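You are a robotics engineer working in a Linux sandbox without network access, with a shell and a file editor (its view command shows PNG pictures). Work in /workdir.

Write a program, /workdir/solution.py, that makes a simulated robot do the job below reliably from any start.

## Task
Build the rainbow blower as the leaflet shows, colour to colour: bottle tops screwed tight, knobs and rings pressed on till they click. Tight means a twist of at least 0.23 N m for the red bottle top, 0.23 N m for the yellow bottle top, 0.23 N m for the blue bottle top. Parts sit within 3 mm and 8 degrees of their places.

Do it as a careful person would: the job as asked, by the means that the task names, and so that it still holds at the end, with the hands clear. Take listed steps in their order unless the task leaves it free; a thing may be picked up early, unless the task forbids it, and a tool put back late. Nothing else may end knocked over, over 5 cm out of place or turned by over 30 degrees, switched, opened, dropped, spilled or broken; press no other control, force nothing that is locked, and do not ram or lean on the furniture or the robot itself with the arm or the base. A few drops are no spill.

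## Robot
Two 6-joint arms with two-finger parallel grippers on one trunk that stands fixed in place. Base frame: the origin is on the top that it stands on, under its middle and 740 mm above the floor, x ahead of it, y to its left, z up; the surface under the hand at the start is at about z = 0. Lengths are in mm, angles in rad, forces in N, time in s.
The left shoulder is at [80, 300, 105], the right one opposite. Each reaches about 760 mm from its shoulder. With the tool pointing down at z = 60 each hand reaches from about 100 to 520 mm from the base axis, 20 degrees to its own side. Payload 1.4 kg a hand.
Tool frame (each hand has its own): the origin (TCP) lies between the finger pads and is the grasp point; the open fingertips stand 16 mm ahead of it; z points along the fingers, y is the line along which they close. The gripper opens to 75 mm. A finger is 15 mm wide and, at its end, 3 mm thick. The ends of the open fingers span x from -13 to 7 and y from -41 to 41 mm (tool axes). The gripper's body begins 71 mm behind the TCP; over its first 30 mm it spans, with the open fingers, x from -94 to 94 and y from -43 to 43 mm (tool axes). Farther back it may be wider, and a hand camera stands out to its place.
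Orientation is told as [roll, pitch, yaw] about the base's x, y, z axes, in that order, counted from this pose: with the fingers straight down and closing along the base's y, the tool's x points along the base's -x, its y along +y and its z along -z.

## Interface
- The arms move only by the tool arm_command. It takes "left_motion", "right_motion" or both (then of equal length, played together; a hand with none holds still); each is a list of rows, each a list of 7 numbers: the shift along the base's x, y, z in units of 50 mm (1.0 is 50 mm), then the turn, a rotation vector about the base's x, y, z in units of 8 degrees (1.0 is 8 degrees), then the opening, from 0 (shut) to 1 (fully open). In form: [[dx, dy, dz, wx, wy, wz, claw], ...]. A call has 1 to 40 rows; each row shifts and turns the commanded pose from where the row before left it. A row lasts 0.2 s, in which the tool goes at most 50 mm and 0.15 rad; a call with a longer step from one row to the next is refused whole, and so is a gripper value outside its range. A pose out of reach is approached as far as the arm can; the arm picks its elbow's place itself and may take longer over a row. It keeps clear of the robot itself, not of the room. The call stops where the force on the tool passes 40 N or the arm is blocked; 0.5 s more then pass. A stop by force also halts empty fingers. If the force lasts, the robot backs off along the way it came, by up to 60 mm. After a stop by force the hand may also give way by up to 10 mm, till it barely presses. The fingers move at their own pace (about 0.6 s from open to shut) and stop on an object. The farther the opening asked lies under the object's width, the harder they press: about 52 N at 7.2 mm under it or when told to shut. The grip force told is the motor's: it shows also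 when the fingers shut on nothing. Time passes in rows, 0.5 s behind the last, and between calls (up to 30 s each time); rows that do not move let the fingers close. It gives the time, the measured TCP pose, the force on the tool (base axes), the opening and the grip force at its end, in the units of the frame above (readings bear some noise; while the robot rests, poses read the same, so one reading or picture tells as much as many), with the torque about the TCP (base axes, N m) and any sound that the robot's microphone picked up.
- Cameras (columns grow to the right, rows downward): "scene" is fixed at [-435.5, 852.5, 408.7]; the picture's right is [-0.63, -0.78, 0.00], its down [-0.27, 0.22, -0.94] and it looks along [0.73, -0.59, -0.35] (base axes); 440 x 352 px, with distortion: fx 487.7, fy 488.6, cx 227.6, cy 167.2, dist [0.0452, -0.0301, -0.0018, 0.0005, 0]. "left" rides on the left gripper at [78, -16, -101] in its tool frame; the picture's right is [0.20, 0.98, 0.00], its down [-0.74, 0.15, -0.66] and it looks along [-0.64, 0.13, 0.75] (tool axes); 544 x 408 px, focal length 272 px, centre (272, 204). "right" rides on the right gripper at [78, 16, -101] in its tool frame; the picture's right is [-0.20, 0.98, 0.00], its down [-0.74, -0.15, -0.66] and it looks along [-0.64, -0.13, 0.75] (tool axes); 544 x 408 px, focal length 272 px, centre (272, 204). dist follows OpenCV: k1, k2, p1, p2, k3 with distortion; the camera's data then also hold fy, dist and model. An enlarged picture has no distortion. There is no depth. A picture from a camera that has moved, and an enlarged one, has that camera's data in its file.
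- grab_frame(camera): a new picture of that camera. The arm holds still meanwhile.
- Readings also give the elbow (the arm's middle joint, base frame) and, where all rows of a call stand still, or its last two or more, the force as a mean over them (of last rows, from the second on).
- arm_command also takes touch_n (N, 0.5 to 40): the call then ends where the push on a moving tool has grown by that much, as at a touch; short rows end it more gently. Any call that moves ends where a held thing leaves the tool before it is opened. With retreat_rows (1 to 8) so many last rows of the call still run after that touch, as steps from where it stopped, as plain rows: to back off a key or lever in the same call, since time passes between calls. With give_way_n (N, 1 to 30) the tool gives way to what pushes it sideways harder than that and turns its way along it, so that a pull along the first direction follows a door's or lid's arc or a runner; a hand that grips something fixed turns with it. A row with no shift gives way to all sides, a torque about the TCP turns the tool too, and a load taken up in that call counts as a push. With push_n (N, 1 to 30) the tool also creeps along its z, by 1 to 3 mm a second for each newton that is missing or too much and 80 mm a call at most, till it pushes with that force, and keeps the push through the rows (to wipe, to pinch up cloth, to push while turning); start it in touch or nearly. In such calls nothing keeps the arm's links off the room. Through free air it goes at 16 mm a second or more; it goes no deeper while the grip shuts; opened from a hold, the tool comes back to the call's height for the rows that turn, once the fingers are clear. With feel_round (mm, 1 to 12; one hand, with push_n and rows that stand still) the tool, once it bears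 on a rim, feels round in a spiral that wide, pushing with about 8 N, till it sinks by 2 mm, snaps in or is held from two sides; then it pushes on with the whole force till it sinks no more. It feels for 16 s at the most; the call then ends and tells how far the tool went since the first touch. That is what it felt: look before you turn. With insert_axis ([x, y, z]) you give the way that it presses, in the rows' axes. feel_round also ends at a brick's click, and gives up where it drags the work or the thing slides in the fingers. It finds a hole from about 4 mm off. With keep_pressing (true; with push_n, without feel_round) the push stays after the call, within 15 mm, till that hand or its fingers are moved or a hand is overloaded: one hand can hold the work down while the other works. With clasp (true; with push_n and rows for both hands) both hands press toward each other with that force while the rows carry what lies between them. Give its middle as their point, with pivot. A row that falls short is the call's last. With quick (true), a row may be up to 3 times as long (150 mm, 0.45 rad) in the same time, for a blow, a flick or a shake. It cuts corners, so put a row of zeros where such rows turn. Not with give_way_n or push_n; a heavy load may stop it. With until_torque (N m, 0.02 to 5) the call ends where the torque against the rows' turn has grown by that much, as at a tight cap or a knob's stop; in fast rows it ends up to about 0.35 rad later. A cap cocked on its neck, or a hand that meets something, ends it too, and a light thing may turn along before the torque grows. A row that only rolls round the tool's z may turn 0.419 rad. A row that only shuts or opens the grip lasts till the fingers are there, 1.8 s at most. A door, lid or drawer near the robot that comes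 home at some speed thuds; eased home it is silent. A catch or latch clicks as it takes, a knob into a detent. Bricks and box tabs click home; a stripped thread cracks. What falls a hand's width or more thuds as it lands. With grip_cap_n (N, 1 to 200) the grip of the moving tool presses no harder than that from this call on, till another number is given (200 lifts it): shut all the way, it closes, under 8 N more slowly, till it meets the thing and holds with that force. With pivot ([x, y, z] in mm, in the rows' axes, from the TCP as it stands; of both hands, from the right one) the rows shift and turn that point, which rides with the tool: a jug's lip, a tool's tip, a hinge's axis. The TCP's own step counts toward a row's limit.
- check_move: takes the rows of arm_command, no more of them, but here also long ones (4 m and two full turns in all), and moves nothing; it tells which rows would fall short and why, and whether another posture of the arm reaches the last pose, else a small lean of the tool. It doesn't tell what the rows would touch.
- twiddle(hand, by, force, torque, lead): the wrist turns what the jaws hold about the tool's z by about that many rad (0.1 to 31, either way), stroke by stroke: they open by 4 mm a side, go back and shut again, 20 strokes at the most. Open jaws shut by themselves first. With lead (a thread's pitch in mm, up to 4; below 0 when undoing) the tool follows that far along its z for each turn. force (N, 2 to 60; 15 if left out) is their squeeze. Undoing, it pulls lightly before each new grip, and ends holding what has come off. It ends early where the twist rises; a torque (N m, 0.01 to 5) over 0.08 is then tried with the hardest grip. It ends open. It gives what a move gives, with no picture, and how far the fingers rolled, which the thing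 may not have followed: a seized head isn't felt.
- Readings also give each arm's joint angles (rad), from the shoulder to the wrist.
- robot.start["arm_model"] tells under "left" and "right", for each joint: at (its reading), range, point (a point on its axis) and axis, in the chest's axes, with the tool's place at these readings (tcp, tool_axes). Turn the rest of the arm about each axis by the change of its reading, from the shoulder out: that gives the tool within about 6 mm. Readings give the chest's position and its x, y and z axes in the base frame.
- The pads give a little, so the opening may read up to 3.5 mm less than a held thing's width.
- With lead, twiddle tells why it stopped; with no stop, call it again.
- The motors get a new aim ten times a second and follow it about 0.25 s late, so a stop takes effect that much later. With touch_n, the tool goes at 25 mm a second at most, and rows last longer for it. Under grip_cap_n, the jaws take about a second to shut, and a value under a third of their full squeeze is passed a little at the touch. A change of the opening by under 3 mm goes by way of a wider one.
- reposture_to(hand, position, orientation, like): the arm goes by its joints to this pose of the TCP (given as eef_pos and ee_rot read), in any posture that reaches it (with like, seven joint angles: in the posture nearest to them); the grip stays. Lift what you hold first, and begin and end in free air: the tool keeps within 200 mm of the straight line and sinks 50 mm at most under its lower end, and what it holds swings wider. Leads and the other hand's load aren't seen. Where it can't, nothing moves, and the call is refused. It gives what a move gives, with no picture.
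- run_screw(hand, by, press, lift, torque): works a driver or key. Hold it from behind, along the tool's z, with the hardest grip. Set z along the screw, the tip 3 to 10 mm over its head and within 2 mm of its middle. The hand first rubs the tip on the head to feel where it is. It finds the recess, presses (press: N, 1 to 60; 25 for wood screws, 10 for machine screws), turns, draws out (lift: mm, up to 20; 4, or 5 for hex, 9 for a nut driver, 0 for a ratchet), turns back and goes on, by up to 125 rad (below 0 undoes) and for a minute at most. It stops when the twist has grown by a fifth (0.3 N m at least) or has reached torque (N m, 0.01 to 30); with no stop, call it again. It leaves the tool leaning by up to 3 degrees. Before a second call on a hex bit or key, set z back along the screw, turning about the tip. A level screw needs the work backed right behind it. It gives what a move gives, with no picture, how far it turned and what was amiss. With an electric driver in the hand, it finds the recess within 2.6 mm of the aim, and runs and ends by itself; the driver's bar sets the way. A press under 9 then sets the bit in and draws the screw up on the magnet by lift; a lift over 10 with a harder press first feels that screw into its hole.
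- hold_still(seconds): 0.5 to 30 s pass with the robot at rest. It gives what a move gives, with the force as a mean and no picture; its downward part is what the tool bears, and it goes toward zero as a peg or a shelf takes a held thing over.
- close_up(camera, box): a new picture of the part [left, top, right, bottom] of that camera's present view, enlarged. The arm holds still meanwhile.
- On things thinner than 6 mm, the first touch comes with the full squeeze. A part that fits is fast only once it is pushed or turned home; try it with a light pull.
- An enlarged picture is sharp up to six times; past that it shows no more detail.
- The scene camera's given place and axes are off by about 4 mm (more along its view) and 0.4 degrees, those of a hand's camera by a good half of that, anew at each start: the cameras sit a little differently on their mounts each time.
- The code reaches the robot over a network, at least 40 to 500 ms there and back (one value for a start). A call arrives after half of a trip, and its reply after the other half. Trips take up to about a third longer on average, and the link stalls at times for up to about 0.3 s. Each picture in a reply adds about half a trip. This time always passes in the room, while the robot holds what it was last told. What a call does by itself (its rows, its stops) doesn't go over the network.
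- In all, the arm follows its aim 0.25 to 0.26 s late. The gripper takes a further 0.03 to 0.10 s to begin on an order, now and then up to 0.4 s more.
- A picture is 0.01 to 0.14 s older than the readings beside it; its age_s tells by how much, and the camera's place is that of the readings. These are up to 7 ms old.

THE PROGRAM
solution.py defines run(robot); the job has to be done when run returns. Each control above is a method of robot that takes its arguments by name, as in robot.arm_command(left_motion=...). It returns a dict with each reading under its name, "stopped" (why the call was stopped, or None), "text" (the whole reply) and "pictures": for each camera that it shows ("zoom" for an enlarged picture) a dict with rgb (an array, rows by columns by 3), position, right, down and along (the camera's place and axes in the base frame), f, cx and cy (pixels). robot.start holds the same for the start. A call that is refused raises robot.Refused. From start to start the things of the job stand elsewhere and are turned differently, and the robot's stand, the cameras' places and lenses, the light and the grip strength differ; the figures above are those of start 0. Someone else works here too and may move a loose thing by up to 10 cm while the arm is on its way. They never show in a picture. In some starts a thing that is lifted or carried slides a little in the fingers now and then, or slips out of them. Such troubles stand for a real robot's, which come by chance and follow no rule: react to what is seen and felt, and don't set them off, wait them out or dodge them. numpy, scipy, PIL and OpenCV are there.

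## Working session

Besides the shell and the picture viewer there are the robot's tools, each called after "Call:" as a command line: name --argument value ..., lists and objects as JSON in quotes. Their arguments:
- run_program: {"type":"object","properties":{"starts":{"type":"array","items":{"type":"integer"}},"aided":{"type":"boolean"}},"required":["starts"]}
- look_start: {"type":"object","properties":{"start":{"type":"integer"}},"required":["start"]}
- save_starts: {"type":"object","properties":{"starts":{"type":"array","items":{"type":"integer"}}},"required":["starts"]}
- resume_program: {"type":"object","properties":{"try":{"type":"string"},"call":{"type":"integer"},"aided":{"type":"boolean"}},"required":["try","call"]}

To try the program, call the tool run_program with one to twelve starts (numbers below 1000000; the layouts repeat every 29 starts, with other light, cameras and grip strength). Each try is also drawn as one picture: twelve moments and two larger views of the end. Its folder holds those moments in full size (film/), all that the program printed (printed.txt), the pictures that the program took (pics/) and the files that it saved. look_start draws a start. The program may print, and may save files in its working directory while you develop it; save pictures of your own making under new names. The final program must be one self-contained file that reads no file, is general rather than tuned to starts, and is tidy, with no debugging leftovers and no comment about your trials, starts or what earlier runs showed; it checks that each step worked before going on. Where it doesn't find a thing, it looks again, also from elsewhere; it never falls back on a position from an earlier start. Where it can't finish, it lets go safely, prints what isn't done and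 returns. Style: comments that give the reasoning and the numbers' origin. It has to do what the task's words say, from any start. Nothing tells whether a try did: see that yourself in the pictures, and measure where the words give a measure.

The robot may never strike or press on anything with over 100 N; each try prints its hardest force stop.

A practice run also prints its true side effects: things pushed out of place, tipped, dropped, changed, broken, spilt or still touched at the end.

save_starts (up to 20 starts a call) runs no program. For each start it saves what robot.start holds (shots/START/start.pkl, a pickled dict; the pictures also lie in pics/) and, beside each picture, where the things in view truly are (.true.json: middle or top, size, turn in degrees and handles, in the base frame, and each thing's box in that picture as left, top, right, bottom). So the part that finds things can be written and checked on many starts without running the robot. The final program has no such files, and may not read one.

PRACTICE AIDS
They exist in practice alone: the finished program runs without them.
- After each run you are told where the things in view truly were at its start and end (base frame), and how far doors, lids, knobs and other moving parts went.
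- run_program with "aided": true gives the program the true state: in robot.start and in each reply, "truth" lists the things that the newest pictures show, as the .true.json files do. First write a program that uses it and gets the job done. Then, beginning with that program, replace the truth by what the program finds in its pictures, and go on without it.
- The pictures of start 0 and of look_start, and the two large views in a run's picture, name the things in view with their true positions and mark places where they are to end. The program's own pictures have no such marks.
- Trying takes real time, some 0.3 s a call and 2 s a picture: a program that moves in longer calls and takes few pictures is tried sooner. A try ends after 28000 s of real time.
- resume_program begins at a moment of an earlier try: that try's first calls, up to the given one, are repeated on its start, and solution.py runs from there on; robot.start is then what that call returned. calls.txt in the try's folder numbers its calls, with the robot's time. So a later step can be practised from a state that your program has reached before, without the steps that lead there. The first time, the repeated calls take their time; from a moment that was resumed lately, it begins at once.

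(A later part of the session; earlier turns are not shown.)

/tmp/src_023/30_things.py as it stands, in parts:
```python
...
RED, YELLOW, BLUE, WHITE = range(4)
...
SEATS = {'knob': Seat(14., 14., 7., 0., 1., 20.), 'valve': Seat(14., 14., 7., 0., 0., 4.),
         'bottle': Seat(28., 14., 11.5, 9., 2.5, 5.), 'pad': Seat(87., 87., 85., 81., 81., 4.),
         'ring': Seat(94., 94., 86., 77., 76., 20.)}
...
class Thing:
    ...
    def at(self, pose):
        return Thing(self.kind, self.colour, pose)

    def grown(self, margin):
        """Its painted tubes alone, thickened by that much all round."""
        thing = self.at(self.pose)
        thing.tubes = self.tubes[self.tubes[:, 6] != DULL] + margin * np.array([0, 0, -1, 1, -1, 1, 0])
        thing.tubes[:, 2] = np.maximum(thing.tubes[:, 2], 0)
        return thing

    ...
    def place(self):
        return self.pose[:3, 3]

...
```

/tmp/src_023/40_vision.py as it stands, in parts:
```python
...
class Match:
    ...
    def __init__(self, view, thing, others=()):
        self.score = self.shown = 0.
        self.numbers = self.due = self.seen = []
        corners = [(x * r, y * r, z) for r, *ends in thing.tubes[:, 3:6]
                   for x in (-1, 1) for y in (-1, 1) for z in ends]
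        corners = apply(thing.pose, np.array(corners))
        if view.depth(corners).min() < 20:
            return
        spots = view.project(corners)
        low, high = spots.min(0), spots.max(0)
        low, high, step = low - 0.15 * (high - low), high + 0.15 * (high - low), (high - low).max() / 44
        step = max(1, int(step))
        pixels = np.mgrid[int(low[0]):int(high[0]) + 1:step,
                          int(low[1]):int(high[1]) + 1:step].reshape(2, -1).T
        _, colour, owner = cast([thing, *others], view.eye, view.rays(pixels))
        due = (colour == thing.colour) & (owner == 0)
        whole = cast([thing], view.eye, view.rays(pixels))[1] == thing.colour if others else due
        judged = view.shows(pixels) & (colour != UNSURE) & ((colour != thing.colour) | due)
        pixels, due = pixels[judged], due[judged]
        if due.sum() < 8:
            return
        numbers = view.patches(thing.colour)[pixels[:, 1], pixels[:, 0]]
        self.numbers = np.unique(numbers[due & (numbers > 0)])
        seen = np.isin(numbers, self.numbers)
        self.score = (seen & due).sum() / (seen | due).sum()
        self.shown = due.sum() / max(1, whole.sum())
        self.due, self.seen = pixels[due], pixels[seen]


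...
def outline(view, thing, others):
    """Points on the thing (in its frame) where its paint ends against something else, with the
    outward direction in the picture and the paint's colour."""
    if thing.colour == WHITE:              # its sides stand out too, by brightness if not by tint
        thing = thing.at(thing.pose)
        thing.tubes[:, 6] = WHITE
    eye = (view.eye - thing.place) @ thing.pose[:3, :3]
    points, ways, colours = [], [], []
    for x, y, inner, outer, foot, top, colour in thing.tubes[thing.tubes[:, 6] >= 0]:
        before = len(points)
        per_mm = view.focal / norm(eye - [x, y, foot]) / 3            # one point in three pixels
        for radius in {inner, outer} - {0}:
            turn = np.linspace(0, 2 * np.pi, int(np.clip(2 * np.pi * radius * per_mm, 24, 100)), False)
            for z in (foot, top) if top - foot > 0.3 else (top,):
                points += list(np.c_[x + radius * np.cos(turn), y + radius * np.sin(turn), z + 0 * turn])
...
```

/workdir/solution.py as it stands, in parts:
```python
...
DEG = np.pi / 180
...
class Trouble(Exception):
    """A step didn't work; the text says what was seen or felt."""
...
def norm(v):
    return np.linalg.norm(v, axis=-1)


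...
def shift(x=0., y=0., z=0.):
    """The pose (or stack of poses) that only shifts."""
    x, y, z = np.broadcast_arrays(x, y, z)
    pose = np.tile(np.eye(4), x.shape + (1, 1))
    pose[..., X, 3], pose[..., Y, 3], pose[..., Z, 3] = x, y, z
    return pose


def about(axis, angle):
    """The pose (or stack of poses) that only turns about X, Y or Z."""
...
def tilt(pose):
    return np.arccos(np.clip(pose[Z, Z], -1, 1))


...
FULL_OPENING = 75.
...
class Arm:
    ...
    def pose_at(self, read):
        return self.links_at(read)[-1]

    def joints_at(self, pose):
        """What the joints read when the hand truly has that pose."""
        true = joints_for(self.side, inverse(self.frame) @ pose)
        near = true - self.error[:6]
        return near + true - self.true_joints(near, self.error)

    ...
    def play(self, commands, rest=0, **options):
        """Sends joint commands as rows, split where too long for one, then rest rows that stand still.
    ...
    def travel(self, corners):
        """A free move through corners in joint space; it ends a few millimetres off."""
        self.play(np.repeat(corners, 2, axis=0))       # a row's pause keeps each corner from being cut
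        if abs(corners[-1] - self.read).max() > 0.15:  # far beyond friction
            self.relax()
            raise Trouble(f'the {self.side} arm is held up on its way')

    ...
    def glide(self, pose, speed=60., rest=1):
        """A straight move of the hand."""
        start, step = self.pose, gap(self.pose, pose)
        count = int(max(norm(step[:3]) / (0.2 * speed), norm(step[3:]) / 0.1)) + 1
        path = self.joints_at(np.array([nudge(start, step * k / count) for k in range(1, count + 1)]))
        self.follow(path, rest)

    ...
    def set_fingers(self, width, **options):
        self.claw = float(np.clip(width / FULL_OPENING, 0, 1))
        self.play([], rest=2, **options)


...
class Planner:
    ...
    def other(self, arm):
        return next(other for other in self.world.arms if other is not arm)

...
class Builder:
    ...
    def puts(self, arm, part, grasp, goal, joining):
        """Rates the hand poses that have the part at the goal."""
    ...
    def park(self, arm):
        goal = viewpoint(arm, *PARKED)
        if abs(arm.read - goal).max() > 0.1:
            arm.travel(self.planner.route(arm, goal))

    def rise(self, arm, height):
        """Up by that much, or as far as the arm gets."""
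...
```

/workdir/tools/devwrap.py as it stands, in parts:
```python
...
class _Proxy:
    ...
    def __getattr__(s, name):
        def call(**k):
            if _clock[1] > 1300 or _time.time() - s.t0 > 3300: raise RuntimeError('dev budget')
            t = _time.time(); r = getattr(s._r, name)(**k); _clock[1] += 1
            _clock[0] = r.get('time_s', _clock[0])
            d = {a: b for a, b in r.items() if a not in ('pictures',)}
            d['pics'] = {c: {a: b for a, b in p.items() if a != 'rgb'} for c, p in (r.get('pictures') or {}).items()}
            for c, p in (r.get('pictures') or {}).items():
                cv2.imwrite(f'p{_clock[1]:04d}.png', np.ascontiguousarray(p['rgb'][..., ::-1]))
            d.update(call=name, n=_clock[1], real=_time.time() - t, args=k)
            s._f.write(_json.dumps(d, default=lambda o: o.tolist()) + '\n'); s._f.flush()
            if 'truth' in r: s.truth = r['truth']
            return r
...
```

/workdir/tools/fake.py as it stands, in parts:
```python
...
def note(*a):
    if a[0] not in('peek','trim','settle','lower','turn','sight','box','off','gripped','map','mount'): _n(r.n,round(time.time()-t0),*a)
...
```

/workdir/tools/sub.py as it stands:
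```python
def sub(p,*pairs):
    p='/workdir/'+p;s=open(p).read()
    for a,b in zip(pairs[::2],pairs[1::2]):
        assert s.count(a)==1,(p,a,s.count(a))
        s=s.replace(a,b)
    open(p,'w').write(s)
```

```bash
cd /workdir && grep -n -B8 -A12 "not seen in its place" /tmp/f1.txt | cut -c1-190; echo ......; grep -n "STEP valve yellow" /tmp/f2.txt; awk '/STEP valve yellow/{f=1} f' /tmp/f2.txt | cut -c1-200 | head -60
```

```text
52-The blue bottle top is tight: 0.52 N m after 729 degrees.
53-  . 561 70 confirm [0.06, -0.43, 1.01] 0.75
54-  . 561 70 STEP pad blue
55-  . 561 70 choose 5.21 right 15 [134.99, -68.97, 0.04] None
56-FAKE in [ 0.2  0.7 85.2]
57-  . 587 74 confirm [-0.17, -0.79, 0.25] 0.52
58-  . 587 74 STEP pad yellow
59-  . 587 74 choose 5.18 right 15 [395.89, -107.0, -0.06] None
60:TROUBLE yellow pad: the yellow terry pad is not seen in its place
61-TROUBLE yellow pad: it has not been found
62-TROUBLE yellow pad: it has not been found
63-TROUBLE yellow pad: it has not been found
64-  . 748 97 STEP pad red
65-  . 786 103 choose 12.02 right 30 [201.03, -230.96, -0.01] None
66-FAKE in [-0.7  2.  85. ]
67-  . 812 105 confirm [-0.03, -1.56, 0.35] 0.1
68-  . 812 105 STEP pad yellow
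69-TROUBLE yellow pad: it has not been found
70-TROUBLE yellow pad: it has not been found
71-TROUBLE yellow pad: it has not been found
72-TROUBLE yellow pad: it has not been found
......
52:  . 277 81 STEP valve yellow
104:  . 483 167 STEP valve yellow
  . 277 81 STEP valve yellow
  . 277 81 choose 6.83 left 15 [448.36, 405.2, 7.43] None
TROUBLE yellow valve: the check valve is not where it was
  . 286 86 anyhow check valve [(1.55, 71, 13), (0.98, 38, 8), (0.85, 44, -5), (0.84, 42, 9)] 1.0 [[0.76, 0.57, 0.32], [441.24, 401.44, 12.78]]
  . 289 90 anyhow check valve [(1.9, 36, 8), (1.9, 36, 8), (1.89, 36, 8), (1.89, 36, 8)] 0.65 [[0.58, -0.11, 0.81], [442.35, 406.1, 8.0]]
  . 289 90 choose 4.38 left 45 [442.35, 406.1, 8.0] None
TROUBLE yellow valve: the check valve is not where it was
  . 298 95 anyhow check valve [(1.5, 69, 13), (1.46, 69, 0), (1.07, 53, 11), (1.06, 50, 10)] 1.0 [[0.24, 0.9, 0.36], [441.85, 401.1, 12.57]]
  . 301 100 anyhow check valve [(1.66, 22, 5), (1.63, 22, 5), (1.63, 22, 5), (1.62, 23, 5)] 1.0 [[-0.37, -0.03, 0.93], [448.98, 406.48, 4.97]]
  . 301 100 choose 5.78 left 15 [448.98, 406.48, 4.97] None
  . 306 100 choose 7.16 left 15 [443.98, 403.27, 11.53] None
  . 311 101 choose 9.6 left 0 [443.12, 402.88, 12.78] None
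  . 320 102 choose 11.89 left 75 [277.72, 253.37, 13.66] [[0.47, 0.0, 0.88], [333.43, 144.0, 6.34]]
  . 341 103 choose 4.46 left 15 [338.58, 145.03, 0.0] None
TROUBLE yellow valve: the check valve is not where it was
  . 350 108 anyhow check valve [(1.99, 29, 6), (1.99, 28, 6), (1.98, 29, 6), (1.98, 29, 6)] 1.0 [[0.48, -0.0, 0.88], [331.57, 145.08, 6.44]]
  . 350 108 choose 4.84 left 38 [331.57, 145.08, 6.44] None
FAKE drop check valve [376. 124.   0.] 0
TROUBLE yellow valve: the left arm stopped in row 1 (left hand): the held thing left the tool
  . 362 109 dropped check valve [402.13, 111.6, 144.5] 0.0
  . 365 109 STEP valve blue
FAKE move check valve [-56.  34.]
  . 368 113 anyhow check valve [(2.04, 0, 0), (1.5, 10, 2), (1.45, 32, 7), (1.44, 12, 3)] 1.0 [[0.0, 0.0, 1.0], [319.54, 158.1, 0.02]]
  . 368 113 choose 4.76 right 22 [319.54, 158.1, 0.02] None
FAKE drop check valve [322. 140.   0.] 0
FAKE move check valve [-40. -12.]
TROUBLE blue valve: the right arm stopped in row 1 (right hand): the held thing left the tool
  . 382 115 dropped check valve [333.95, 128.73, 42.43] 0.0
  . 386 118 anyhow check valve [(0.05, 0, 0), (-0.0, 30, 7), (-0.0, 30, 7), (-0.0, 27, 6)] 0.26 [[0.0, 0.0, 1.0], [583.58, 49.62, 0.0]]
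  . 387 122 anyhow check valve [(2.04, 0, 0), (2.04, 0, 0), (1.18, 15, 4), (1.11, 32, 7)] 1.0 [[0.0, -0.0, 1.0], [281.75, 127.98, 0.01]]
  . 387 122 choose 4.84 right 15 [281.75, 127.98, 0.01] None
  . 396 124 choose 4.84 right 15 [281.82, 128.13, 0.01] None
FAKE drop check valve [263. 174.   0.] 0
TROUBLE blue valve: the right arm stopped in row 1 (right hand): the held thing left the tool
  . 409 125 dropped check valve [348.83, 66.07, 78.85] 0.0
  . 414 129 anyhow check valve [(2.04, 0, 0), (1.93, 1, 0), (1.77, 30, 7), (1.73, 30, 7)] 1.0 [[-0.0, -0.0, 1.0], [262.76, 174.44, 0.01]]
  . 414 129 choose 5.15 left 30 [262.76, 174.44, 0.01] None
FAKE drop check valve [355.   7.   0.] 0
TROUBLE blue valve: the left arm stopped in row 1 (left hand): the held thing left the tool
  . 426 130 dropped check valve [340.77, -82.66, 86.36] 0.0
  . 432 134 anyhow check valve [(0.33, 27, 6), (0.31, 49, 10), (0.02, 97, 14), (0.01, 29, 6)] 0.36 [[0.22, -0.4, 0.89], [443.95, 37.7, 6.2]]
  . 433 136 anyhow check valve [(0.04, 1, 0), (0.0, 31, 7), (-0.01, 34, 7), (-0.02, 32, 7)] 0.63 [[0.01, 0.02, 1.0], [529.59, 103.08, 0.29]]
  . 437 140 anyhow check valve [(0.17, 0, 0), (0.05, 62, 12), (0.04, 24, 5), (-0.0, 93, 14)] 0.05 [[0.0, 0.0, 1.0], [529.6, -80.65, 0.0]]
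  . 441 144 anyhow check valve [(0.33, 30, 7), (0.13, 105, 14), (0.08, 60, 12), (0.05, 29, 6)] 0.05 [[0.25, 0.43, 0.87], [509.75, 6.98, 6.75]]
  . 447 148 anyhow check valve [(0.32, 35, 8), (0.05, 0, 0), (0.04, 65, 12), (0.01, 36, 8)] 0.32 [[0.14, 0.55, 0.82], [480.77, -111.37, 7.71]]
  . 448 150 anyhow check valve [(0.01, 96, 14), (0.01, 29, 6), (-0.0, 31, 7), (-0.0, 60, 12)] 0.49 [[-0.41, 0.91, -0.1], [83.5, -29.88, 13.66]]
  . 455 154 anyhow check valve [(0.96, 33, 7), (0.89, 41, 9), (0.89, 42, 9), (0.8, 33, 7)] 0.79 [[0.51, -0.2, 0.84], [445.57, 416.09, 7.4]]
  . 467 159 anyhow check valve [(0.02, 29, 7), (0.01, 106, 14), (0.01, 30, 7), (0.01, 60, 12)] 0.57 [[0.24, 0.42, 0.87], [155.21, -45.79, 6.54]]
  . 473 163 anyhow check valve [(0.03, 30, 7), (0.01, 27, 6), (0.01, 0, 0), (0.0, 33, 7)] 0.37 [[-0.5, -0.0, 0.86], [535.27, -71.51, 6.78]]
  . 474 166 anyhow check valve [(0.04, 1, 0), (-0.03, 30, 7), (-0.03, 30, 7), (-0.04, 59, 12)] 0.56 [[0.02, 0.01, 1.0], [573.53, 27.48, 0.3]]
  . 476 167 choose 14.72 left 60 [445.56, 404.26, 12.51] [[-0.33, -0.33, 0.88], [164.65, -71.35, 6.34]]
TROUBLE blue valve: the check valve is not where it was
  . 483 167 STEP valve yellow
  . 486 171 anyhow check valve [(1.46, 49, 10), (1.45, 49, 10), (1.44, 49, 10), (1.44, 48, 10)] 1.0 [[-0.19, 0.73, 0.66], [444.82, 401.38, 10.15]]
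  . 489 175 anyhow check valve [(1.52, 71, 13), (1.02, 36, 8), (0.85, 44, -4), (0.83, 44, -5)] 1.0 [[0.76, 0.56, 0.33], [441.17, 401.54, 12.76]]
  . 492 179 anyhow check valve [(1.8, 87, 13), (1.8, 87, 13), (0.85, 42, 9), (0.84, 58, 11)] 1.0 [[0.55, 0.84, 0.05], [441.42, 401.36, 13.48]]
  . 500 183 anyhow check valve [(0.01, 30, 7), (0.01, 90, 14), (0.0, 93, 14), (0.0, 8, 2)] 0.65 [[0.0, 0.5, 0.87], [204.74, 7.17, 6.75]]
  . 512 187 anyhow check valve [(-0.0, 90, 14), (-0.0, 60, 12), (-0.01, 29, 6), (-0.01, 30, 7)] 0.6 [[-0.5, 0.87, -0.0], [212.92, -16.95, 13.51]]
  . 521 192 anyhow check valve [(0.05, 0, 0), (0.01, 30, 7), (0.01, 55, 11), (0.01, 30, 7)] 0.52 [[0.0, 0.0, 1.0], [158.21, 66.27, 0.03]]
  . 524 192 choose 11.67 left 75 [441.42, 401.36, 13.48] [[0.47, 0.0, 0.88], [333.43, 144.0, 6.34]]
```

```bash
cd /workdir && ls -la exp; ls runs | grep -v solution | cut -d_ -f1 | sort | uniq -c | tr '\n' ' '; for f in exp/*drop*; do echo $f; cat $f; done 2>/dev/null | head -60
```

```text
total 84
drwxr-xr-x  2 agent agent 4096 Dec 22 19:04 .
drwxr-xr-x 10 agent agent 4096 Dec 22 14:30 ..
-rw-r--r--  1 agent agent 2295 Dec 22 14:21 base.py
-rw-r--r--  1 agent agent 1085 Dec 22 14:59 bot.py
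-rw-r--r--  1 agent agent 1071 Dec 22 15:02 bot2.py
-rw-r--r--  1 agent agent 2009 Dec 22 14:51 dims.py
-rw-r--r--  1 agent agent  942 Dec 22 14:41 e1.py
-rw-r--r--  1 agent agent 4544 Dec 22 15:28 e2.py
-rw-r--r--  1 agent agent 1109 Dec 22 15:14 fric.py
-rw-r--r--  1 agent agent 1230 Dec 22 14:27 kin0.py
-rwxr-xr-x  1 agent agent  254 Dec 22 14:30 mk.sh
-rw-r--r--  1 agent agent 1082 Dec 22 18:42 selfc.py
-rw-r--r--  1 agent agent 1109 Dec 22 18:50 selfc2.py
-rw-r--r--  1 agent agent 1237 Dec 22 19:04 selfc3.py
-rw-r--r--  1 agent agent 1160 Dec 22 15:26 stiff.py
-rw-r--r--  1 agent agent  852 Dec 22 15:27 stiff2.py
-rw-r--r--  1 agent agent 1484 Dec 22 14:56 surv.py
-rw-r--r--  1 agent agent 1519 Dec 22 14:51 truecal.py
-rw-r--r--  1 agent agent 6090 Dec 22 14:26 vis0.py
      1 002       1 003       1 004       1 005       1 007       3 008       1 009       1 010      10 011       3 012       3 013       3 014       4 015       2 016       1 017       1 018       1 019      12 020      12 021       1 022      12 023       1 024 exp/*drop*
```

```bash
cd /workdir && cat > /tmp/e.py <<'E'
exec(open('/workdir/tools/sub.py').read())
sub('src/30_things.py',
'''    def grown(self, margin):
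''','''    def painted_over(self):
        """The same with its own colour all over."""
        thing = self.at(self.pose)
        thing.tubes[:, 6] = self.colour
        return thing

    def grown(self, margin):
''')
sub('src/40_vision.py',
'''        thing = thing.at(thing.pose)
        thing.tubes[:, 6] = WHITE
''','''        thing = thing.painted_over()
''',
'''        self.numbers = self.due = self.seen = []
''','''        self.numbers = self.due = self.seen = []
        if thing.colour == WHITE and tilt(thing.pose) > 20 * DEG:      # its sides no longer mirror the mat
            thing = thing.painted_over()
''')
E
python3 /tmp/e.py && cat > exp/drop.py <<'E'


# ---- experiment: open the fingers in mid-air once per kind, to practise finding a fallen part ----
_carry = Builder.carry
_dropped = set()
def carry(self, arm, goal, joining):
    part = arm.held
    if part.kind in _dropped or not joining:
        return _carry(self, arm, goal, joining)
    _dropped.add(part.kind)
    rng = np.random.default_rng([int(abs(v) * 10) for v in self.world.box.place[:2]] + [len(_dropped)])
    way = rng.integers(3)
    if way == 0:
        self.rise(arm, 45)
        with suppress(Trouble):
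            arm.glide(arm.pose @ about(Y, rng.choice([-0.4, 0.4])))
    else:
        hands, cost = self.puts(arm, part, arm.grasp, goal, joining)
        seat = SEATS[part.kind]
        end = shift(z=seat.clear - seat.rest + 25) @ hands[cost.argmin()]
        route = self.planner.route(arm, arm.joints_at(end))
        way_ = np.vstack([np.linspace(a, b, 10) for a, b in zip([arm.read] + route, route)])
        far = norm(arm.pose_at(way_)[:, :2, 3] - end[:2, 3])
        k = np.argmax(far < (25 if way == 1 else 110))
        self.park(self.planner.other(arm))
        arm.travel(route[:k // 10] + [way_[k]])
    arm.set_fingers(FULL_OPENING)
    arm.play([], rest=5)
    note('TROUBLE DROP', str(part), way, (arm.pose @ arm.grasp)[:3, 3])
    raise Trouble('dropped on purpose')
Builder.carry = carry
E
sed -i 's/_clock\[1\] > 1300 or _time.time() - s.t0 > 3300/_clock[1] > 1600 or _time.time() - s.t0 > 4200/' tools/devwrap.py
tools/mk.sh; (timeout 560 python3 tools/fake.py 4 0.05 0.03 1 > /tmp/f2.txt 2>&1 & (tools/mk.sh exp/drop.py; cp solution.py runs/025_solution.py); wait); grep -h "TROUBLE\|built\|Not done\|tight\|Error\|FAKE [^i]\|anyhow" /tmp/f2.txt | cut -c1-150 | head -50; head -5 tools/lib.py
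```

```text
2259 solution.py
2290 solution.py
FAKE drop blue knob [ 427. -107.   12.] 90
TROUBLE blue knob: the right arm stopped in row 1 (right hand): the held thing left the tool
  . 100 27 anyhow blue knob [(2.0, 90, 12), (1.97, 114, 19), (1.8, 90, 12), (1.8, 90, 12)] 1.0 [[-0.14, -0.99, -0.0], [426.52, -106.71, 12.02]]
FAKE drop blue knob [180. -66.   0.] 0
TROUBLE blue knob: the right arm stopped in row 1 (right hand): the held thing left the tool
  . 118 33 anyhow blue knob [(2.04, 0, 0), (2.04, 0, 0), (1.78, 176, 21), (1.73, 95, 14)] 1.0 [[-0.0, 0.0, 1.0], [180.06, -65.46, 0.01]]
FAKE drop blue knob [196. -84.   0.] 0
TROUBLE blue knob: the right arm stopped in row 1 (right hand): the held thing left the tool
  . 136 39 anyhow blue knob [(2.05, 0, 0), (2.04, 0, 0), (2.04, 0, 0), (1.62, 171, 22)] 1.0 [[-0.0, 0.0, 1.0], [195.72, -84.39, 0.03]]
FAKE drop check valve [278. 253.  14.] 104
TROUBLE red valve: the left arm stopped in row 1 (left hand): the held thing left the tool
  . 208 50 anyhow check valve [(1.99, 104, 14), (1.99, 104, 14), (1.47, 51, -3), (1.46, 49, -3)] 1.0 [[0.0, -0.97, -0.24], [277.71, 253.36, 13.66]]
FAKE drop check valve [356. 372.   0.] 0
TROUBLE red valve: the left arm stopped in row 1 (left hand): the held thing left the tool
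  . 225 55 anyhow check valve [(2.04, 0, 0), (1.43, 110, 16), (1.33, 55, 11), (1.33, 108, 15)] 1.0 [[0.0, -0.0, 1.0], [356.06, 371.46, 0.01]]
FAKE drop check valve [342. 330.   0.] 0
TROUBLE red valve: the left arm stopped in row 1 (left hand): the held thing left the tool
  . 242 61 anyhow check valve [(0.13, 94, 14), (0.09, 0, 0), (0.07, 104, 14), (0.06, 106, 15)] 0.09 [[-0.53, -0.85, -0.07], [551.55, -107.99, 13.62]]
  . 243 63 anyhow check valve [(0.05, 0, 0), (-0.0, 30, 7), (-0.01, 28, 6), (-0.01, 33, 7)] 0.16 [[0.0, 0.0, 1.0], [579.28, -1.63, 0.0]]
  . 244 67 anyhow check valve [(2.04, 0, 0), (2.04, 0, 0), (2.04, 0, 0), (1.59, 89, 13)] 1.0 [[-0.0, -0.0, 1.0], [342.18, 329.47, 0.03]]
FAKE drop check valve [289. 136.  14.] 104
TROUBLE red valve: the left arm stopped in row 1 (left hand): the held thing left the tool
  . 262 72 anyhow check valve [(0.04, 2, 1), (0.02, 90, 14), (0.02, 59, 12), (0.02, 30, 7)] 0.61 [[0.03, 0.03, 1.0], [180.91, 46.36, 0.53]]
  . 263 77 anyhow check valve [(2.0, 104, 14), (2.0, 104, 14), (2.0, 104, 14), (2.0, 104, 14)] 1.0 [[-0.76, -0.61, -0.24], [289.29, 135.55, 13.66]]
FAKE drop check valve [426. 143.   0.] 0
TROUBLE yellow valve: the left arm stopped in row 1 (left hand): the held thing left the tool
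  . 281 83 anyhow check valve [(0.05, 0, 0), (0.03, 94, 14), (0.0, 60, 12), (0.0, 61, 12)] 0.61 [[0.0, 0.0, 1.0], [500.04, -43.44, 0.0]]
  . 282 87 anyhow check valve [(0.01, 106, 15), (0.01, 105, 14), (-0.0, 99, 14), (-0.0, 5, 1)] 0.14 [[-0.08, 0.96, -0.28], [577.76, 43.13, 14.64]]
  . 283 92 anyhow check valve [(2.04, 0, 0), (2.01, 2, 0), (2.0, 101, 14), (1.98, 102, 14)] 0.3 [[0.0, -0.0, 1.0], [425.53, 142.74, 0.05]]
  . 286 96 anyhow check valve [(2.04, 0, 0), (1.78, 30, 7), (1.76, 29, 7), (1.69, 26, 6)] 1.0 [[-0.0, 0.0, 1.0], [425.61, 142.76, 0.0]]
TROUBLE blue valve: the check valve is not where it was
  . 343 109 anyhow check valve [(0.05, 0, 0), (0.04, 90, 14), (0.02, 63, 12), (0.02, 105, 14)] 0.6 [[0.0, 0.0, 1.0], [173.62, -78.51, 0.0]]
  . 344 113 anyhow check valve [(2.0, 28, 6), (2.0, 28, 6), (2.0, 28, 6), (1.99, 28, 6)] 1.0 [[0.48, -0.01, 0.88], [331.91, 145.1, 6.42]]
FAKE drop check valve [312. 147.   0.] 0
TROUBLE blue valve: the left arm stopped in row 1 (left hand): the held thing left the tool
  . 361 118 anyhow check valve [(0.02, 1, 0), (0.0, 64, 12), (-0.01, 138, 26), (-0.01, 28, 6)] 0.58 [[0.01, -0.03, 1.0], [530.78, -34.0, 0.35]]
  . 362 123 anyhow check valve [(2.04, 0, 0), (1.62, 108, 15), (1.58, 108, 15), (1.36, 44, 9)] 1.0 [[0.0, -0.0, 1.0], [312.35, 147.26, 0.01]]
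TROUBLE red valve: the check valve is not where it was
  . 420 132 anyhow check valve [(0.05, 0, 0), (0.02, 62, 12), (-0.01, 29, 6), (-0.01, 30, 7)] 0.28 [[0.0, 0.0, 1.0], [583.42, 50.53, 0.0]]
  . 421 136 anyhow check valve [(0.07, 2, 0), (0.07, 107, 15), (0.06, 92, 14), (0.03, 100, 14)] 0.34 [[-0.01, -0.03, 1.0], [523.52, -11.65, 0.46]]
  . 422 141 anyhow check valve [(2.0, 28, 6), (2.0, 28, 6), (1.99, 28, 6), (1.99, 28, 6)] 1.0 [[0.48, -0.0, 0.88], [331.66, 145.0, 6.41]]
FAKE drop red bottle top [409. -24.  26.] 90
TROUBLE red bottle: the left arm stopped in row 1 (left hand): the held thing left the tool
  . 468 149 anyhow red bottle top [(2.2, 90, 26), (2.2, 90, 27), (2.19, 90, 27), (2.18, 90, 27)] 1.0 [[0.4, -0.92, 0.0], [408.47, -24.32, 26.42]]
The red bottle top is tight: 0.49 N m after 729 degrees.
The yellow bottle top is tight: 0.50 N m after 729 degrees.
The blue bottle top is tight: 0.50 N m after 729 degrees.
FAKE drop yellow terry pad [ 304. -273.    0.] 0
TROUBLE yellow pad: the right arm stopped in row 1 (right hand): the held thing left the tool
  . 793 181 anyhow yellow terry pad [(2.05, 0, 0), (2.05, 0, 0), (2.05, 0, 0), (2.05, 0, 0)] 1.0 [[0.0, -0.0, 1.0], [304.05, -273.24, 0.05]]
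import glob,json,pickle,sys
sys.path.insert(0,'/workdir/tools')
exec(compile(''.join(open(f).read() for f in sorted(glob.glob('/workdir/src/*.py'))),'/tmp/all.py','exec'))
open('/tmp/all.py','w').write(''.join(open(f).read() for f in sorted(glob.glob('/workdir/src/*.py'))))
from mont import mont
```

Call:
run_program --starts '[0,1,2,3,4,7,11,12]' --aided true

```text
start 0: the program ran to its end; ended at 984 s after 577 calls; force stops 0; side effects: none; picture: runs/025_start0/film.png
truly, at the start (base frame, mm): air box middle [309.0, 223.0, 23.0], turned -94.0 degrees; check valve middle [152.0, 439.0, 14.0], turned -10.0 degrees; red terry pad middle [261.0, -152.0, 7.0], turned 54.0 degrees; check valve middle [135.0, 576.0, 14.0], turned 124.0 degrees; yellow terry pad middle [421.0, -127.0, 7.0], turned -45.0 degrees; check valve middle [343.0, 529.0, 14.0], turned 175.0 degrees; blue terry pad middle [540.0, 328.0, 7.0], turned 107.0 degrees; red tap knob middle [189.0, -19.0, 10.0], turned -176.0 degrees; red bottle top middle [174.0, 278.0, 42.0], turned -159.0 degrees; red clamp ring middle [335.0, 436.0, 11.0], turned -141.0 degrees; yellow tap knob middle [317.0, -59.0, 10.0], turned -84.0 degrees; yellow bottle top middle [124.0, 31.0, 42.0], turned 133.0 degrees; yellow clamp ring middle [67.0, 481.0, 11.0], turned 15.0 degrees; blue tap knob middle [110.0, -39.0, 10.0], turned 144.0 degrees; blue bottle top middle [484.0, 31.0, 42.0], turned 80.0 degrees; blue clamp ring middle [422.0, 543.0, 11.0], turned 27.0 degrees
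truly, at the end (base frame, mm): air box middle [310.0, 223.0, 23.0], turned -94.0 degrees; check valve middle [152.0, 439.0, 14.0], turned -10.0 degrees; red terry pad middle [261.0, -152.0, 7.0], turned 54.0 degrees; check valve middle [135.0, 576.0, 14.0], turned 124.0 degrees; yellow terry pad middle [421.0, -127.0, 7.0], turned -45.0 degrees; check valve middle [343.0, 529.0, 14.0], turned 175.0 degrees; blue terry pad middle [540.0, 328.0, 7.0], turned 107.0 degrees; red tap knob middle [238.0, 428.0, 10.0], turned -155.0 degrees; red bottle top middle [174.0, 278.0, 42.0], turned -159.0 degrees; red clamp ring middle [335.0, 436.0, 11.0], turned -141.0 degrees; yellow tap knob middle [274.0, 235.0, 42.0], turned -50.0 degrees; yellow bottle top middle [124.0, 31.0, 42.0], turned 133.0 degrees; yellow clamp ring middle [67.0, 481.0, 11.0], turned 15.0 degrees; blue bottle top middle [484.0, 31.0, 42.0], turned 80.0 degrees; blue clamp ring middle [422.0, 543.0, 11.0], turned 27.0 degrees; bottle top holder middle [445.0, 250.0, 11.0], turned -90.0 degrees
. DROP red knob 0 [186.55, -14.24, 67.3] | red knob: dropped on purpose | red knob: the red knob is not where it was | red knob: the red knob does not go into its seat | red knob: the red knob does not go into its seat | red knob: the red knob does not go into its seat | red knob: the red knob does 
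real 1350 cpu 62 sim 984 calls 577

start 1: the program ran to its end; ended at 996 s after 604 calls; force stops 0; side effects: none; picture: runs/025_start1/film.png
truly, at the start (base frame, mm): air box middle [276.0, -40.0, 23.0], turned -95.0 degrees; red terry pad middle [95.0, -134.0, 7.0], turned 177.0 degrees; check valve middle [100.0, 9.0, 14.0], turned -10.0 degrees; yellow terry pad middle [467.0, -391.0, 7.0], turned 83.0 degrees; check valve middle [152.0, 25.0, 14.0], turned -2.0 degrees; blue terry pad middle [184.0, -364.0, 7.0], turned 153.0 degrees; red tap knob middle [254.0, -257.0, 10.0], turned -123.0 degrees; red bottle top middle [472.0, 58.0, 42.0], turned 36.0 degrees; red clamp ring middle [355.0, 285.0, 11.0], turned 178.0 degrees; yellow tap knob middle [318.0, -236.0, 10.0], turned 110.0 degrees; yellow bottle top middle [481.0, -171.0, 42.0], turned -115.0 degrees; yellow clamp ring middle [310.0, 378.0, 11.0], turned -149.0 degrees; blue tap knob middle [408.0, -286.0, 10.0], turned 55.0 degrees; blue bottle top middle [260.0, 241.0, 42.0], turned -98.0 degrees; bottle top holder middle [395.0, -50.0, 11.0], turned -90.0 degrees; leaflet middle [641.0, -21.0, 133.0], turned -86.0 degrees
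truly, at the end (base frame, mm): air box middle [276.0, -40.0, 23.0], turned -95.0 degrees; red terry pad middle [95.0, -134.0, 7.0], turned 177.0 degrees; check valve middle [100.0, 9.0, 14.0], turned -10.0 degrees; yellow terry pad middle [467.0, -391.0, 7.0], turned 83.0 degrees; check valve middle [152.0, 25.0, 14.0], turned -2.0 degrees; blue terry pad middle [184.0, -364.0, 7.0], turned 153.0 degrees; red tap knob middle [248.0, 68.0, 42.0], turned -75.0 degrees; red clamp ring middle [355.0, 285.0, 11.0], turned 178.0 degrees; yellow tap knob middle [159.0, -48.0, 10.0], turned -46.0 degrees; yellow bottle top middle [481.0, -171.0, 42.0], turned -115.0 degrees; yellow clamp ring middle [310.0, 378.0, 11.0], turned -149.0 degrees; blue tap knob middle [232.0, -121.0, 42.0], turned 95.0 degrees; blue bottle top middle [260.0, 241.0, 42.0], turned -98.0 degrees; bottle top holder middle [395.0, -50.0, 11.0], turned -90.0 degrees
. DROP yellow knob 1 [262.62, -30.86, 84.89] | yellow knob: dropped on purpose | yellow knob: the yellow knob is not where it was | yellow knob: the yellow knob does not go into its seat | yellow knob: the yellow knob does not go into its seat | yellow knob: the yellow knob does not go into its seat
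real 1292 cpu 89 sim 996 calls 604

start 2: the program ran to its end; ended at 511 s after 390 calls; force stops 0; side effects: none; picture: runs/025_start2/film.png
truly, at the start (base frame, mm): air box middle [317.0, 282.0, 23.0], turned -95.0 degrees; check valve middle [206.0, 274.0, 14.0], turned 92.0 degrees; red terry pad middle [251.0, -176.0, 7.0], turned -102.0 degrees; check valve middle [174.0, 157.0, 14.0], turned -68.0 degrees; yellow terry pad middle [140.0, -69.0, 7.0], turned -132.0 degrees; blue terry pad middle [377.0, -84.0, 7.0], turned 26.0 degrees; red tap knob middle [125.0, 58.0, 10.0], turned -100.0 degrees; red bottle top middle [506.0, 147.0, 42.0], turned 77.0 degrees; red clamp ring middle [236.0, 619.0, 11.0], turned 61.0 degrees; yellow tap knob middle [441.0, -16.0, 10.0], turned -105.0 degrees; yellow bottle top middle [306.0, 14.0, 42.0], turned 86.0 degrees; yellow clamp ring middle [433.0, 665.0, 11.0], turned 169.0 degrees; blue tap knob middle [496.0, 41.0, 10.0], turned -178.0 degrees; blue bottle top middle [503.0, 462.0, 42.0], turned -29.0 degrees; bottle top holder middle [469.0, 322.0, 11.0], turned -96.0 degrees; leaflet middle [672.0, 359.0, 133.0], turned -93.0 degrees
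truly, at the end (base frame, mm): air box middle [317.0, 282.0, 23.0], turned -95.0 degrees; check valve middle [240.0, 351.0, 10.0], turned 180.0 degrees; red terry pad middle [251.0, -176.0, 7.0], turned -102.0 degrees; check valve middle [340.0, 290.0, 46.0], turned -29.0 degrees; yellow terry pad middle [140.0, -69.0, 7.0], turned -132.0 degrees; blue terry pad middle [377.0, -84.0, 7.0], turned 26.0 degrees; red tap knob middle [290.0, 390.0, 42.0], turned 51.0 degrees; red bottle top middle [506.0, 147.0, 42.0], turned 77.0 degrees; red clamp ring middle [236.0, 619.0, 11.0], turned 61.0 degrees; yellow tap knob middle [281.0, 296.0, 42.0], turned -78.0 degrees; yellow bottle top middle [306.0, 14.0, 42.0], turned 86.0 degrees; yellow clamp ring middle [433.0, 665.0, 11.0], turned 169.0 degrees; blue tap knob middle [272.0, 201.0, 42.0], turned -123.0 degrees; blue bottle top middle [503.0, 462.0, 42.0], turned -29.0 degrees; blue clamp ring middle [179.0, 424.0, 11.0], turned -37.0 degrees; bottle top holder middle [469.0, 322.0, 11.0], turned -96.0 degrees
. DROP red knob 2 [305.7, 300.85, 79.02] | red knob: dropped on purpose | red knob: the red knob does not go into its seat | blue knob: the blue knob does not go into its seat | . DROP check valve 0 [221.56, 280.56, 72.04] | red valve: dropped on purpose | blue valve: neither arm can get it to its p
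real 666 cpu 120 sim 511 calls 390

start 3: the program ran to its end; ended at 1359 s after 1002 calls; force stops 0; side effects: none; picture: runs/025_start3/film.png
truly, at the start (base frame, mm): air box middle [310.0, -147.0, 23.0], turned -98.0 degrees; check valve middle [492.0, 112.0, 14.0], turned 151.0 degrees; red terry pad middle [160.0, -377.0, 7.0], turned 61.0 degrees; check valve middle [216.0, 154.0, 14.0], turned 164.0 degrees; yellow terry pad middle [352.0, -378.0, 7.0], turned -23.0 degrees; check valve middle [213.0, 238.0, 14.0], turned 105.0 degrees; blue terry pad middle [207.0, -462.0, 7.0], turned -159.0 degrees; red bottle top middle [135.0, -182.0, 42.0], turned -178.0 degrees; red clamp ring middle [375.0, 84.0, 11.0], turned 64.0 degrees; yellow tap knob middle [525.0, -475.0, 10.0], turned 21.0 degrees; yellow bottle top middle [455.0, -394.0, 42.0], turned -101.0 degrees; yellow clamp ring middle [139.0, -43.0, 11.0], turned 128.0 degrees; blue tap knob middle [313.0, -536.0, 10.0], turned -155.0 degrees; blue bottle top middle [517.0, -162.0, 42.0], turned -1.0 degrees; blue clamp ring middle [383.0, 232.0, 11.0], turned 31.0 degrees; bottle top holder middle [445.0, -150.0, 11.0], turned -90.0 degrees
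truly, at the end (base frame, mm): air box middle [312.0, -148.0, 23.0], turned -98.0 degrees; check valve middle [322.0, -235.0, 46.0], turned 126.0 degrees; red terry pad middle [348.0, -47.0, 119.0], turned -180.0 degrees; check valve middle [335.0, -140.0, 46.0], turned 124.0 degrees; yellow terry pad middle [336.0, -141.0, 119.0], turned -24.0 degrees; blue terry pad middle [322.0, -236.0, 119.0], turned -91.0 degrees; red tap knob middle [290.0, -39.0, 42.0], turned 171.0 degrees; red bottle top middle [349.0, -47.0, 77.0], turned 121.0 degrees; red clamp ring middle [349.0, -47.0, 119.0], turned 58.0 degrees; yellow tap knob middle [277.0, -133.0, 42.0], turned 66.0 degrees; yellow bottle top middle [336.0, -141.0, 77.0], turned 42.0 degrees; yellow clamp ring middle [336.0, -141.0, 119.0], turned 75.0 degrees; blue tap knob middle [264.0, -227.0, 42.0], turned 1.0 degrees; blue bottle top middle [323.0, -235.0, 77.0], turned 77.0 degrees; blue clamp ring middle [323.0, -235.0, 119.0], turned -45.0 degrees; bottle top holder middle [445.0, -150.0, 11.0], turned -90.0 degrees
. DROP blue knob 0 [308.8, -532.78, 69.55] | blue knob: dropped on purpose | blue knob: the blue knob is not where it was | . DROP check valve 0 [504.26, 104.93, 60.94] | red valve: dropped on purpose | . DROP red bottle top 0 [155.29, -161.38, 75.36] | red bottle: dropped on purpose | red bottle: t
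real 1850 cpu 111 sim 1358 calls 1002

start 4: the program ran to its end; ended at 368 s after 215 calls; force stops 0; side effects: none; picture: runs/025_start4/film.png
truly, at the start (base frame, mm): air box middle [308.0, -74.0, 23.0], turned -95.0 degrees; check valve middle [323.0, 245.0, 14.0], turned 173.0 degrees; red terry pad middle [115.0, -178.0, 7.0], turned -37.0 degrees; check valve middle [334.0, 382.0, 14.0], turned 63.0 degrees; yellow terry pad middle [185.0, -286.0, 7.0], turned -22.0 degrees; check valve middle [375.0, 162.0, 14.0], turned -159.0 degrees; blue terry pad middle [368.0, -338.0, 7.0], turned 33.0 degrees; red tap knob middle [197.0, -88.0, 10.0], turned -167.0 degrees; red bottle top middle [436.0, -32.0, 48.0], turned -94.0 degrees; red clamp ring middle [428.0, 254.0, 11.0], turned -43.0 degrees; yellow tap knob middle [243.0, -419.0, 10.0], turned -173.0 degrees; yellow bottle top middle [146.0, 16.0, 42.0], turned -9.0 degrees; yellow clamp ring middle [121.0, 146.0, 11.0], turned -39.0 degrees; blue tap knob middle [487.0, -264.0, 10.0], turned -79.0 degrees; blue bottle top middle [495.0, 36.0, 42.0], turned -75.0 degrees; blue clamp ring middle [181.0, 256.0, 11.0], turned -157.0 degrees
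truly, at the end (base frame, mm): air box middle [308.0, -74.0, 23.0], turned -95.0 degrees; check valve middle [323.0, 245.0, 14.0], turned 173.0 degrees; red terry pad middle [115.0, -178.0, 7.0], turned -37.0 degrees; check valve middle [334.0, 382.0, 14.0], turned 63.0 degrees; yellow terry pad middle [185.0, -286.0, 7.0], turned -22.0 degrees; check valve middle [375.0, 162.0, 14.0], turned -159.0 degrees; blue terry pad middle [368.0, -338.0, 7.0], turned 33.0 degrees; red tap knob middle [194.0, -12.0, 10.0], turned -112.0 degrees; red bottle top middle [436.0, -32.0, 48.0], turned -94.0 degrees; red clamp ring middle [428.0, 254.0, 11.0], turned -43.0 degrees; yellow tap knob middle [272.0, -61.0, 42.0], turned -88.0 degrees; yellow bottle top middle [146.0, 16.0, 42.0], turned -9.0 degrees; yellow clamp ring middle [121.0, 146.0, 11.0], turned -39.0 degrees; blue tap knob middle [264.0, -155.0, 42.0], turned -47.0 degrees; blue bottle top middle [495.0, 36.0, 42.0], turned -75.0 degrees; blue clamp ring middle [181.0, 256.0, 11.0], turned -157.0 degrees
. DROP red knob 2 [225.38, -45.15, 48.8] | red knob: dropped on purpose | red knob: the red knob is not where it was | red knob: the red knob is not where it was | red knob: the red knob is not where it was | red knob: the red knob is not where it was | red knob: the red knob is not where it was | r
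real 456 cpu 96 sim 368 calls 215

start 7: the program ran to its end; ended at 463 s after 331 calls; force stops 0; side effects: none; picture: runs/025_start7/film.png
truly, at the start (base frame, mm): air box middle [300.0, -260.0, 23.0], turned -90.0 degrees; red terry pad middle [359.0, -484.0, 7.0], turned 104.0 degrees; check valve middle [398.0, 29.0, 14.0], turned -81.0 degrees; yellow terry pad middle [441.0, -524.0, 7.0], turned -17.0 degrees; check valve middle [425.0, 109.0, 14.0], turned 13.0 degrees; blue terry pad middle [525.0, -594.0, 7.0], turned 169.0 degrees; red tap knob middle [266.0, -495.0, 10.0], turned 135.0 degrees; red bottle top middle [127.0, -458.0, 42.0], turned -142.0 degrees; red clamp ring middle [501.0, 64.0, 11.0], turned -7.0 degrees; yellow tap knob middle [322.0, -605.0, 10.0], turned 67.0 degrees; yellow bottle top middle [510.0, -413.0, 42.0], turned -136.0 degrees; blue tap knob middle [157.0, -607.0, 10.0], turned 109.0 degrees; blue bottle top middle [172.0, -314.0, 42.0], turned -14.0 degrees; blue clamp ring middle [528.0, -109.0, 11.0], turned 79.0 degrees; bottle top holder middle [445.0, -250.0, 11.0], turned -90.0 degrees
truly, at the end (base frame, mm): air box middle [300.0, -260.0, 23.0], turned -90.0 degrees; check valve middle [321.0, -250.0, 46.0], turned -46.0 degrees; red terry pad middle [359.0, -484.0, 7.0], turned 104.0 degrees; check valve middle [465.0, 94.0, 10.0], turned -34.0 degrees; yellow terry pad middle [441.0, -524.0, 7.0], turned -17.0 degrees; check valve middle [322.0, -156.0, 46.0], turned -23.0 degrees; blue terry pad middle [525.0, -594.0, 7.0], turned 169.0 degrees; red tap knob middle [263.0, -155.0, 42.0], turned 158.0 degrees; red bottle top middle [127.0, -458.0, 42.0], turned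 -142.0 degrees; red clamp ring middle [501.0, 64.0, 11.0], turned -7.0 degrees; yellow tap knob middle [263.0, -250.0, 42.0], turned 128.0 degrees; yellow bottle top middle [510.0, -413.0, 42.0], turned -136.0 degrees; yellow clamp ring middle [217.0, -48.0, 11.0], turned -1.0 degrees; blue tap knob middle [263.0, -345.0, 42.0], turned 160.0 degrees; blue bottle top middle [172.0, -314.0, 42.0], turned -14.0 degrees; blue clamp ring middle [528.0, -109.0, 11.0], turned 79.0 degrees
. DROP red knob 0 [273.85, -505.16, 73.91] | red knob: dropped on purpose | red knob: the red knob is not where it was | . DROP check valve 0 [413.05, 38.21, 66.28] | red valve: dropped on purpose | blue valve: neither arm can get it to its place | blue valve: neither arm can get it to its place | b
real 594 cpu 104 sim 463 calls 331

start 11: the program ran to its end; ended at 505 s after 331 calls; force stops 0; side effects: none; picture: runs/025_start11/film.png
truly, at the start (base frame, mm): air box middle [328.0, 67.0, 23.0], turned -93.0 degrees; check valve middle [316.0, 381.0, 14.0], turned -10.0 degrees; red terry pad middle [266.0, -202.0, 7.0], turned -94.0 degrees; check valve middle [342.0, 440.0, 14.0], turned 9.0 degrees; yellow terry pad middle [351.0, -200.0, 7.0], turned 31.0 degrees; check valve middle [133.0, 171.0, 14.0], turned -124.0 degrees; blue terry pad middle [146.0, -100.0, 7.0], turned 175.0 degrees; red tap knob middle [346.0, -321.0, 10.0], turned -110.0 degrees; red bottle top middle [451.0, -194.0, 42.0], turned 84.0 degrees; red clamp ring middle [469.0, 406.0, 11.0], turned 128.0 degrees; yellow tap knob middle [209.0, -280.0, 10.0], turned 156.0 degrees; yellow bottle top middle [480.0, 256.0, 42.0], turned 66.0 degrees; yellow clamp ring middle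 [331.0, 275.0, 11.0], turned -113.0 degrees; blue tap knob middle [153.0, -29.0, 10.0], turned -170.0 degrees; blue bottle top middle [172.0, 81.0, 42.0], turned 151.0 degrees; blue clamp ring middle [157.0, 424.0, 11.0], turned 170.0 degrees
truly, at the end (base frame, mm): air box middle [328.0, 67.0, 23.0], turned -93.0 degrees; check valve middle [451.0, 242.0, 10.0], turned 118.0 degrees; red terry pad middle [266.0, -202.0, 7.0], turned -94.0 degrees; check valve middle [355.0, 169.0, 46.0], turned 6.0 degrees; yellow terry pad middle [351.0, -200.0, 7.0], turned 31.0 degrees; check valve middle [350.0, 75.0, 46.0], turned -141.0 degrees; blue terry pad middle [146.0, -100.0, 7.0], turned 175.0 degrees; red tap knob middle [297.0, 173.0, 42.0], turned -38.0 degrees; red bottle top middle [451.0, -194.0, 42.0], turned 84.0 degrees; red clamp ring middle [469.0, 406.0, 11.0], turned 128.0 degrees; yellow tap knob middle [291.0, 79.0, 42.0], turned -117.0 degrees; yellow bottle top middle [481.0, 256.0, 42.0], turned 65.0 degrees; yellow clamp ring middle [331.0, 275.0, 11.0], turned -113.0 degrees; blue tap knob middle [286.0, -16.0, 42.0], turned -154.0 degrees; blue bottle top middle [172.0, 81.0, 42.0], turned 151.0 degrees; blue clamp ring middle [157.0, 424.0, 11.0], turned 170.0 degrees
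. DROP blue knob 0 [153.08, -32.94, 71.18] | blue knob: dropped on purpose | . DROP check valve 2 [388.53, 270.61, 62.5] | red valve: dropped on purpose | blue valve: neither arm can get it to its place | blue valve: neither arm can get it to its place | blue valve: neither arm can get it to its pla
real 654 cpu 146 sim 505 calls 331

start 12: the program ran to its end; ended at 1466 s after 947 calls; force stops 0; side effects: none; picture: runs/025_start12/film.png
truly, at the start (base frame, mm): air box middle [198.0, -124.0, 23.0], turned 179.0 degrees; check valve middle [93.0, 183.0, 14.0], turned -67.0 degrees; check valve middle [512.0, 14.0, 14.0], turned 22.0 degrees; yellow terry pad middle [556.0, -311.0, 7.0], turned 174.0 degrees; check valve middle [255.0, -17.0, 14.0], turned -15.0 degrees; blue terry pad middle [346.0, -313.0, 7.0], turned -169.0 degrees; red tap knob middle [195.0, -259.0, 10.0], turned -52.0 degrees; red bottle top middle [531.0, 233.0, 42.0], turned 67.0 degrees; red clamp ring middle [295.0, 357.0, 11.0], turned -149.0 degrees; yellow tap knob middle [333.0, -425.0, 10.0], turned -87.0 degrees; yellow bottle top middle [526.0, -84.0, 42.0], turned 174.0 degrees; yellow clamp ring middle [269.0, 98.0, 11.0], turned 131.0 degrees; blue tap knob middle [364.0, 42.0, 10.0], turned 103.0 degrees; blue bottle top middle [532.0, -174.0, 42.0], turned -39.0 degrees; blue clamp ring middle [268.0, 201.0, 11.0], turned -48.0 degrees; bottle top holder middle [445.0, -50.0, 11.0], turned -90.0 degrees
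truly, at the end (base frame, mm): air box middle [198.0, -125.0, 23.0], turned 179.0 degrees; red terry pad middle [304.0, -148.0, 119.0], turned 103.0 degrees; check valve middle [303.0, -147.0, 46.0], turned -10.0 degrees; yellow terry pad middle [208.0, -146.0, 119.0], turned -135.0 degrees; check valve middle [208.0, -147.0, 46.0], turned -67.0 degrees; blue terry pad middle [113.0, -146.0, 119.0], turned -87.0 degrees; red tap knob middle [304.0, -89.0, 42.0], turned -5.0 degrees; red bottle top middle [303.0, -148.0, 77.0], turned 97.0 degrees; red clamp ring middle [303.0, -148.0, 119.0], turned 128.0 degrees; yellow tap knob middle [209.0, -88.0, 42.0], turned -6.0 degrees; yellow bottle top middle [208.0, -147.0, 77.0], turned -93.0 degrees; yellow clamp ring middle [208.0, -147.0, 119.0], turned 152.0 degrees; blue tap knob middle [114.0, -87.0, 42.0], turned 50.0 degrees; blue clamp ring middle [113.0, -146.0, 119.0], turned -48.0 degrees; bottle top holder middle [445.0, -50.0, 11.0], turned -90.0 degrees
. DROP red knob 1 [301.84, -87.92, 71.91] | red knob: dropped on purpose | . DROP check valve 1 [317.1, -127.9, 79.11] | red valve: dropped on purpose | blue valve: the right hand is held up short of its aim | . DROP yellow bottle top 1 [209.61, -147.58, 85.21] | yellow bottle: dropped on purpose | 
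real 1920 cpu 114 sim 1466 calls 947
```

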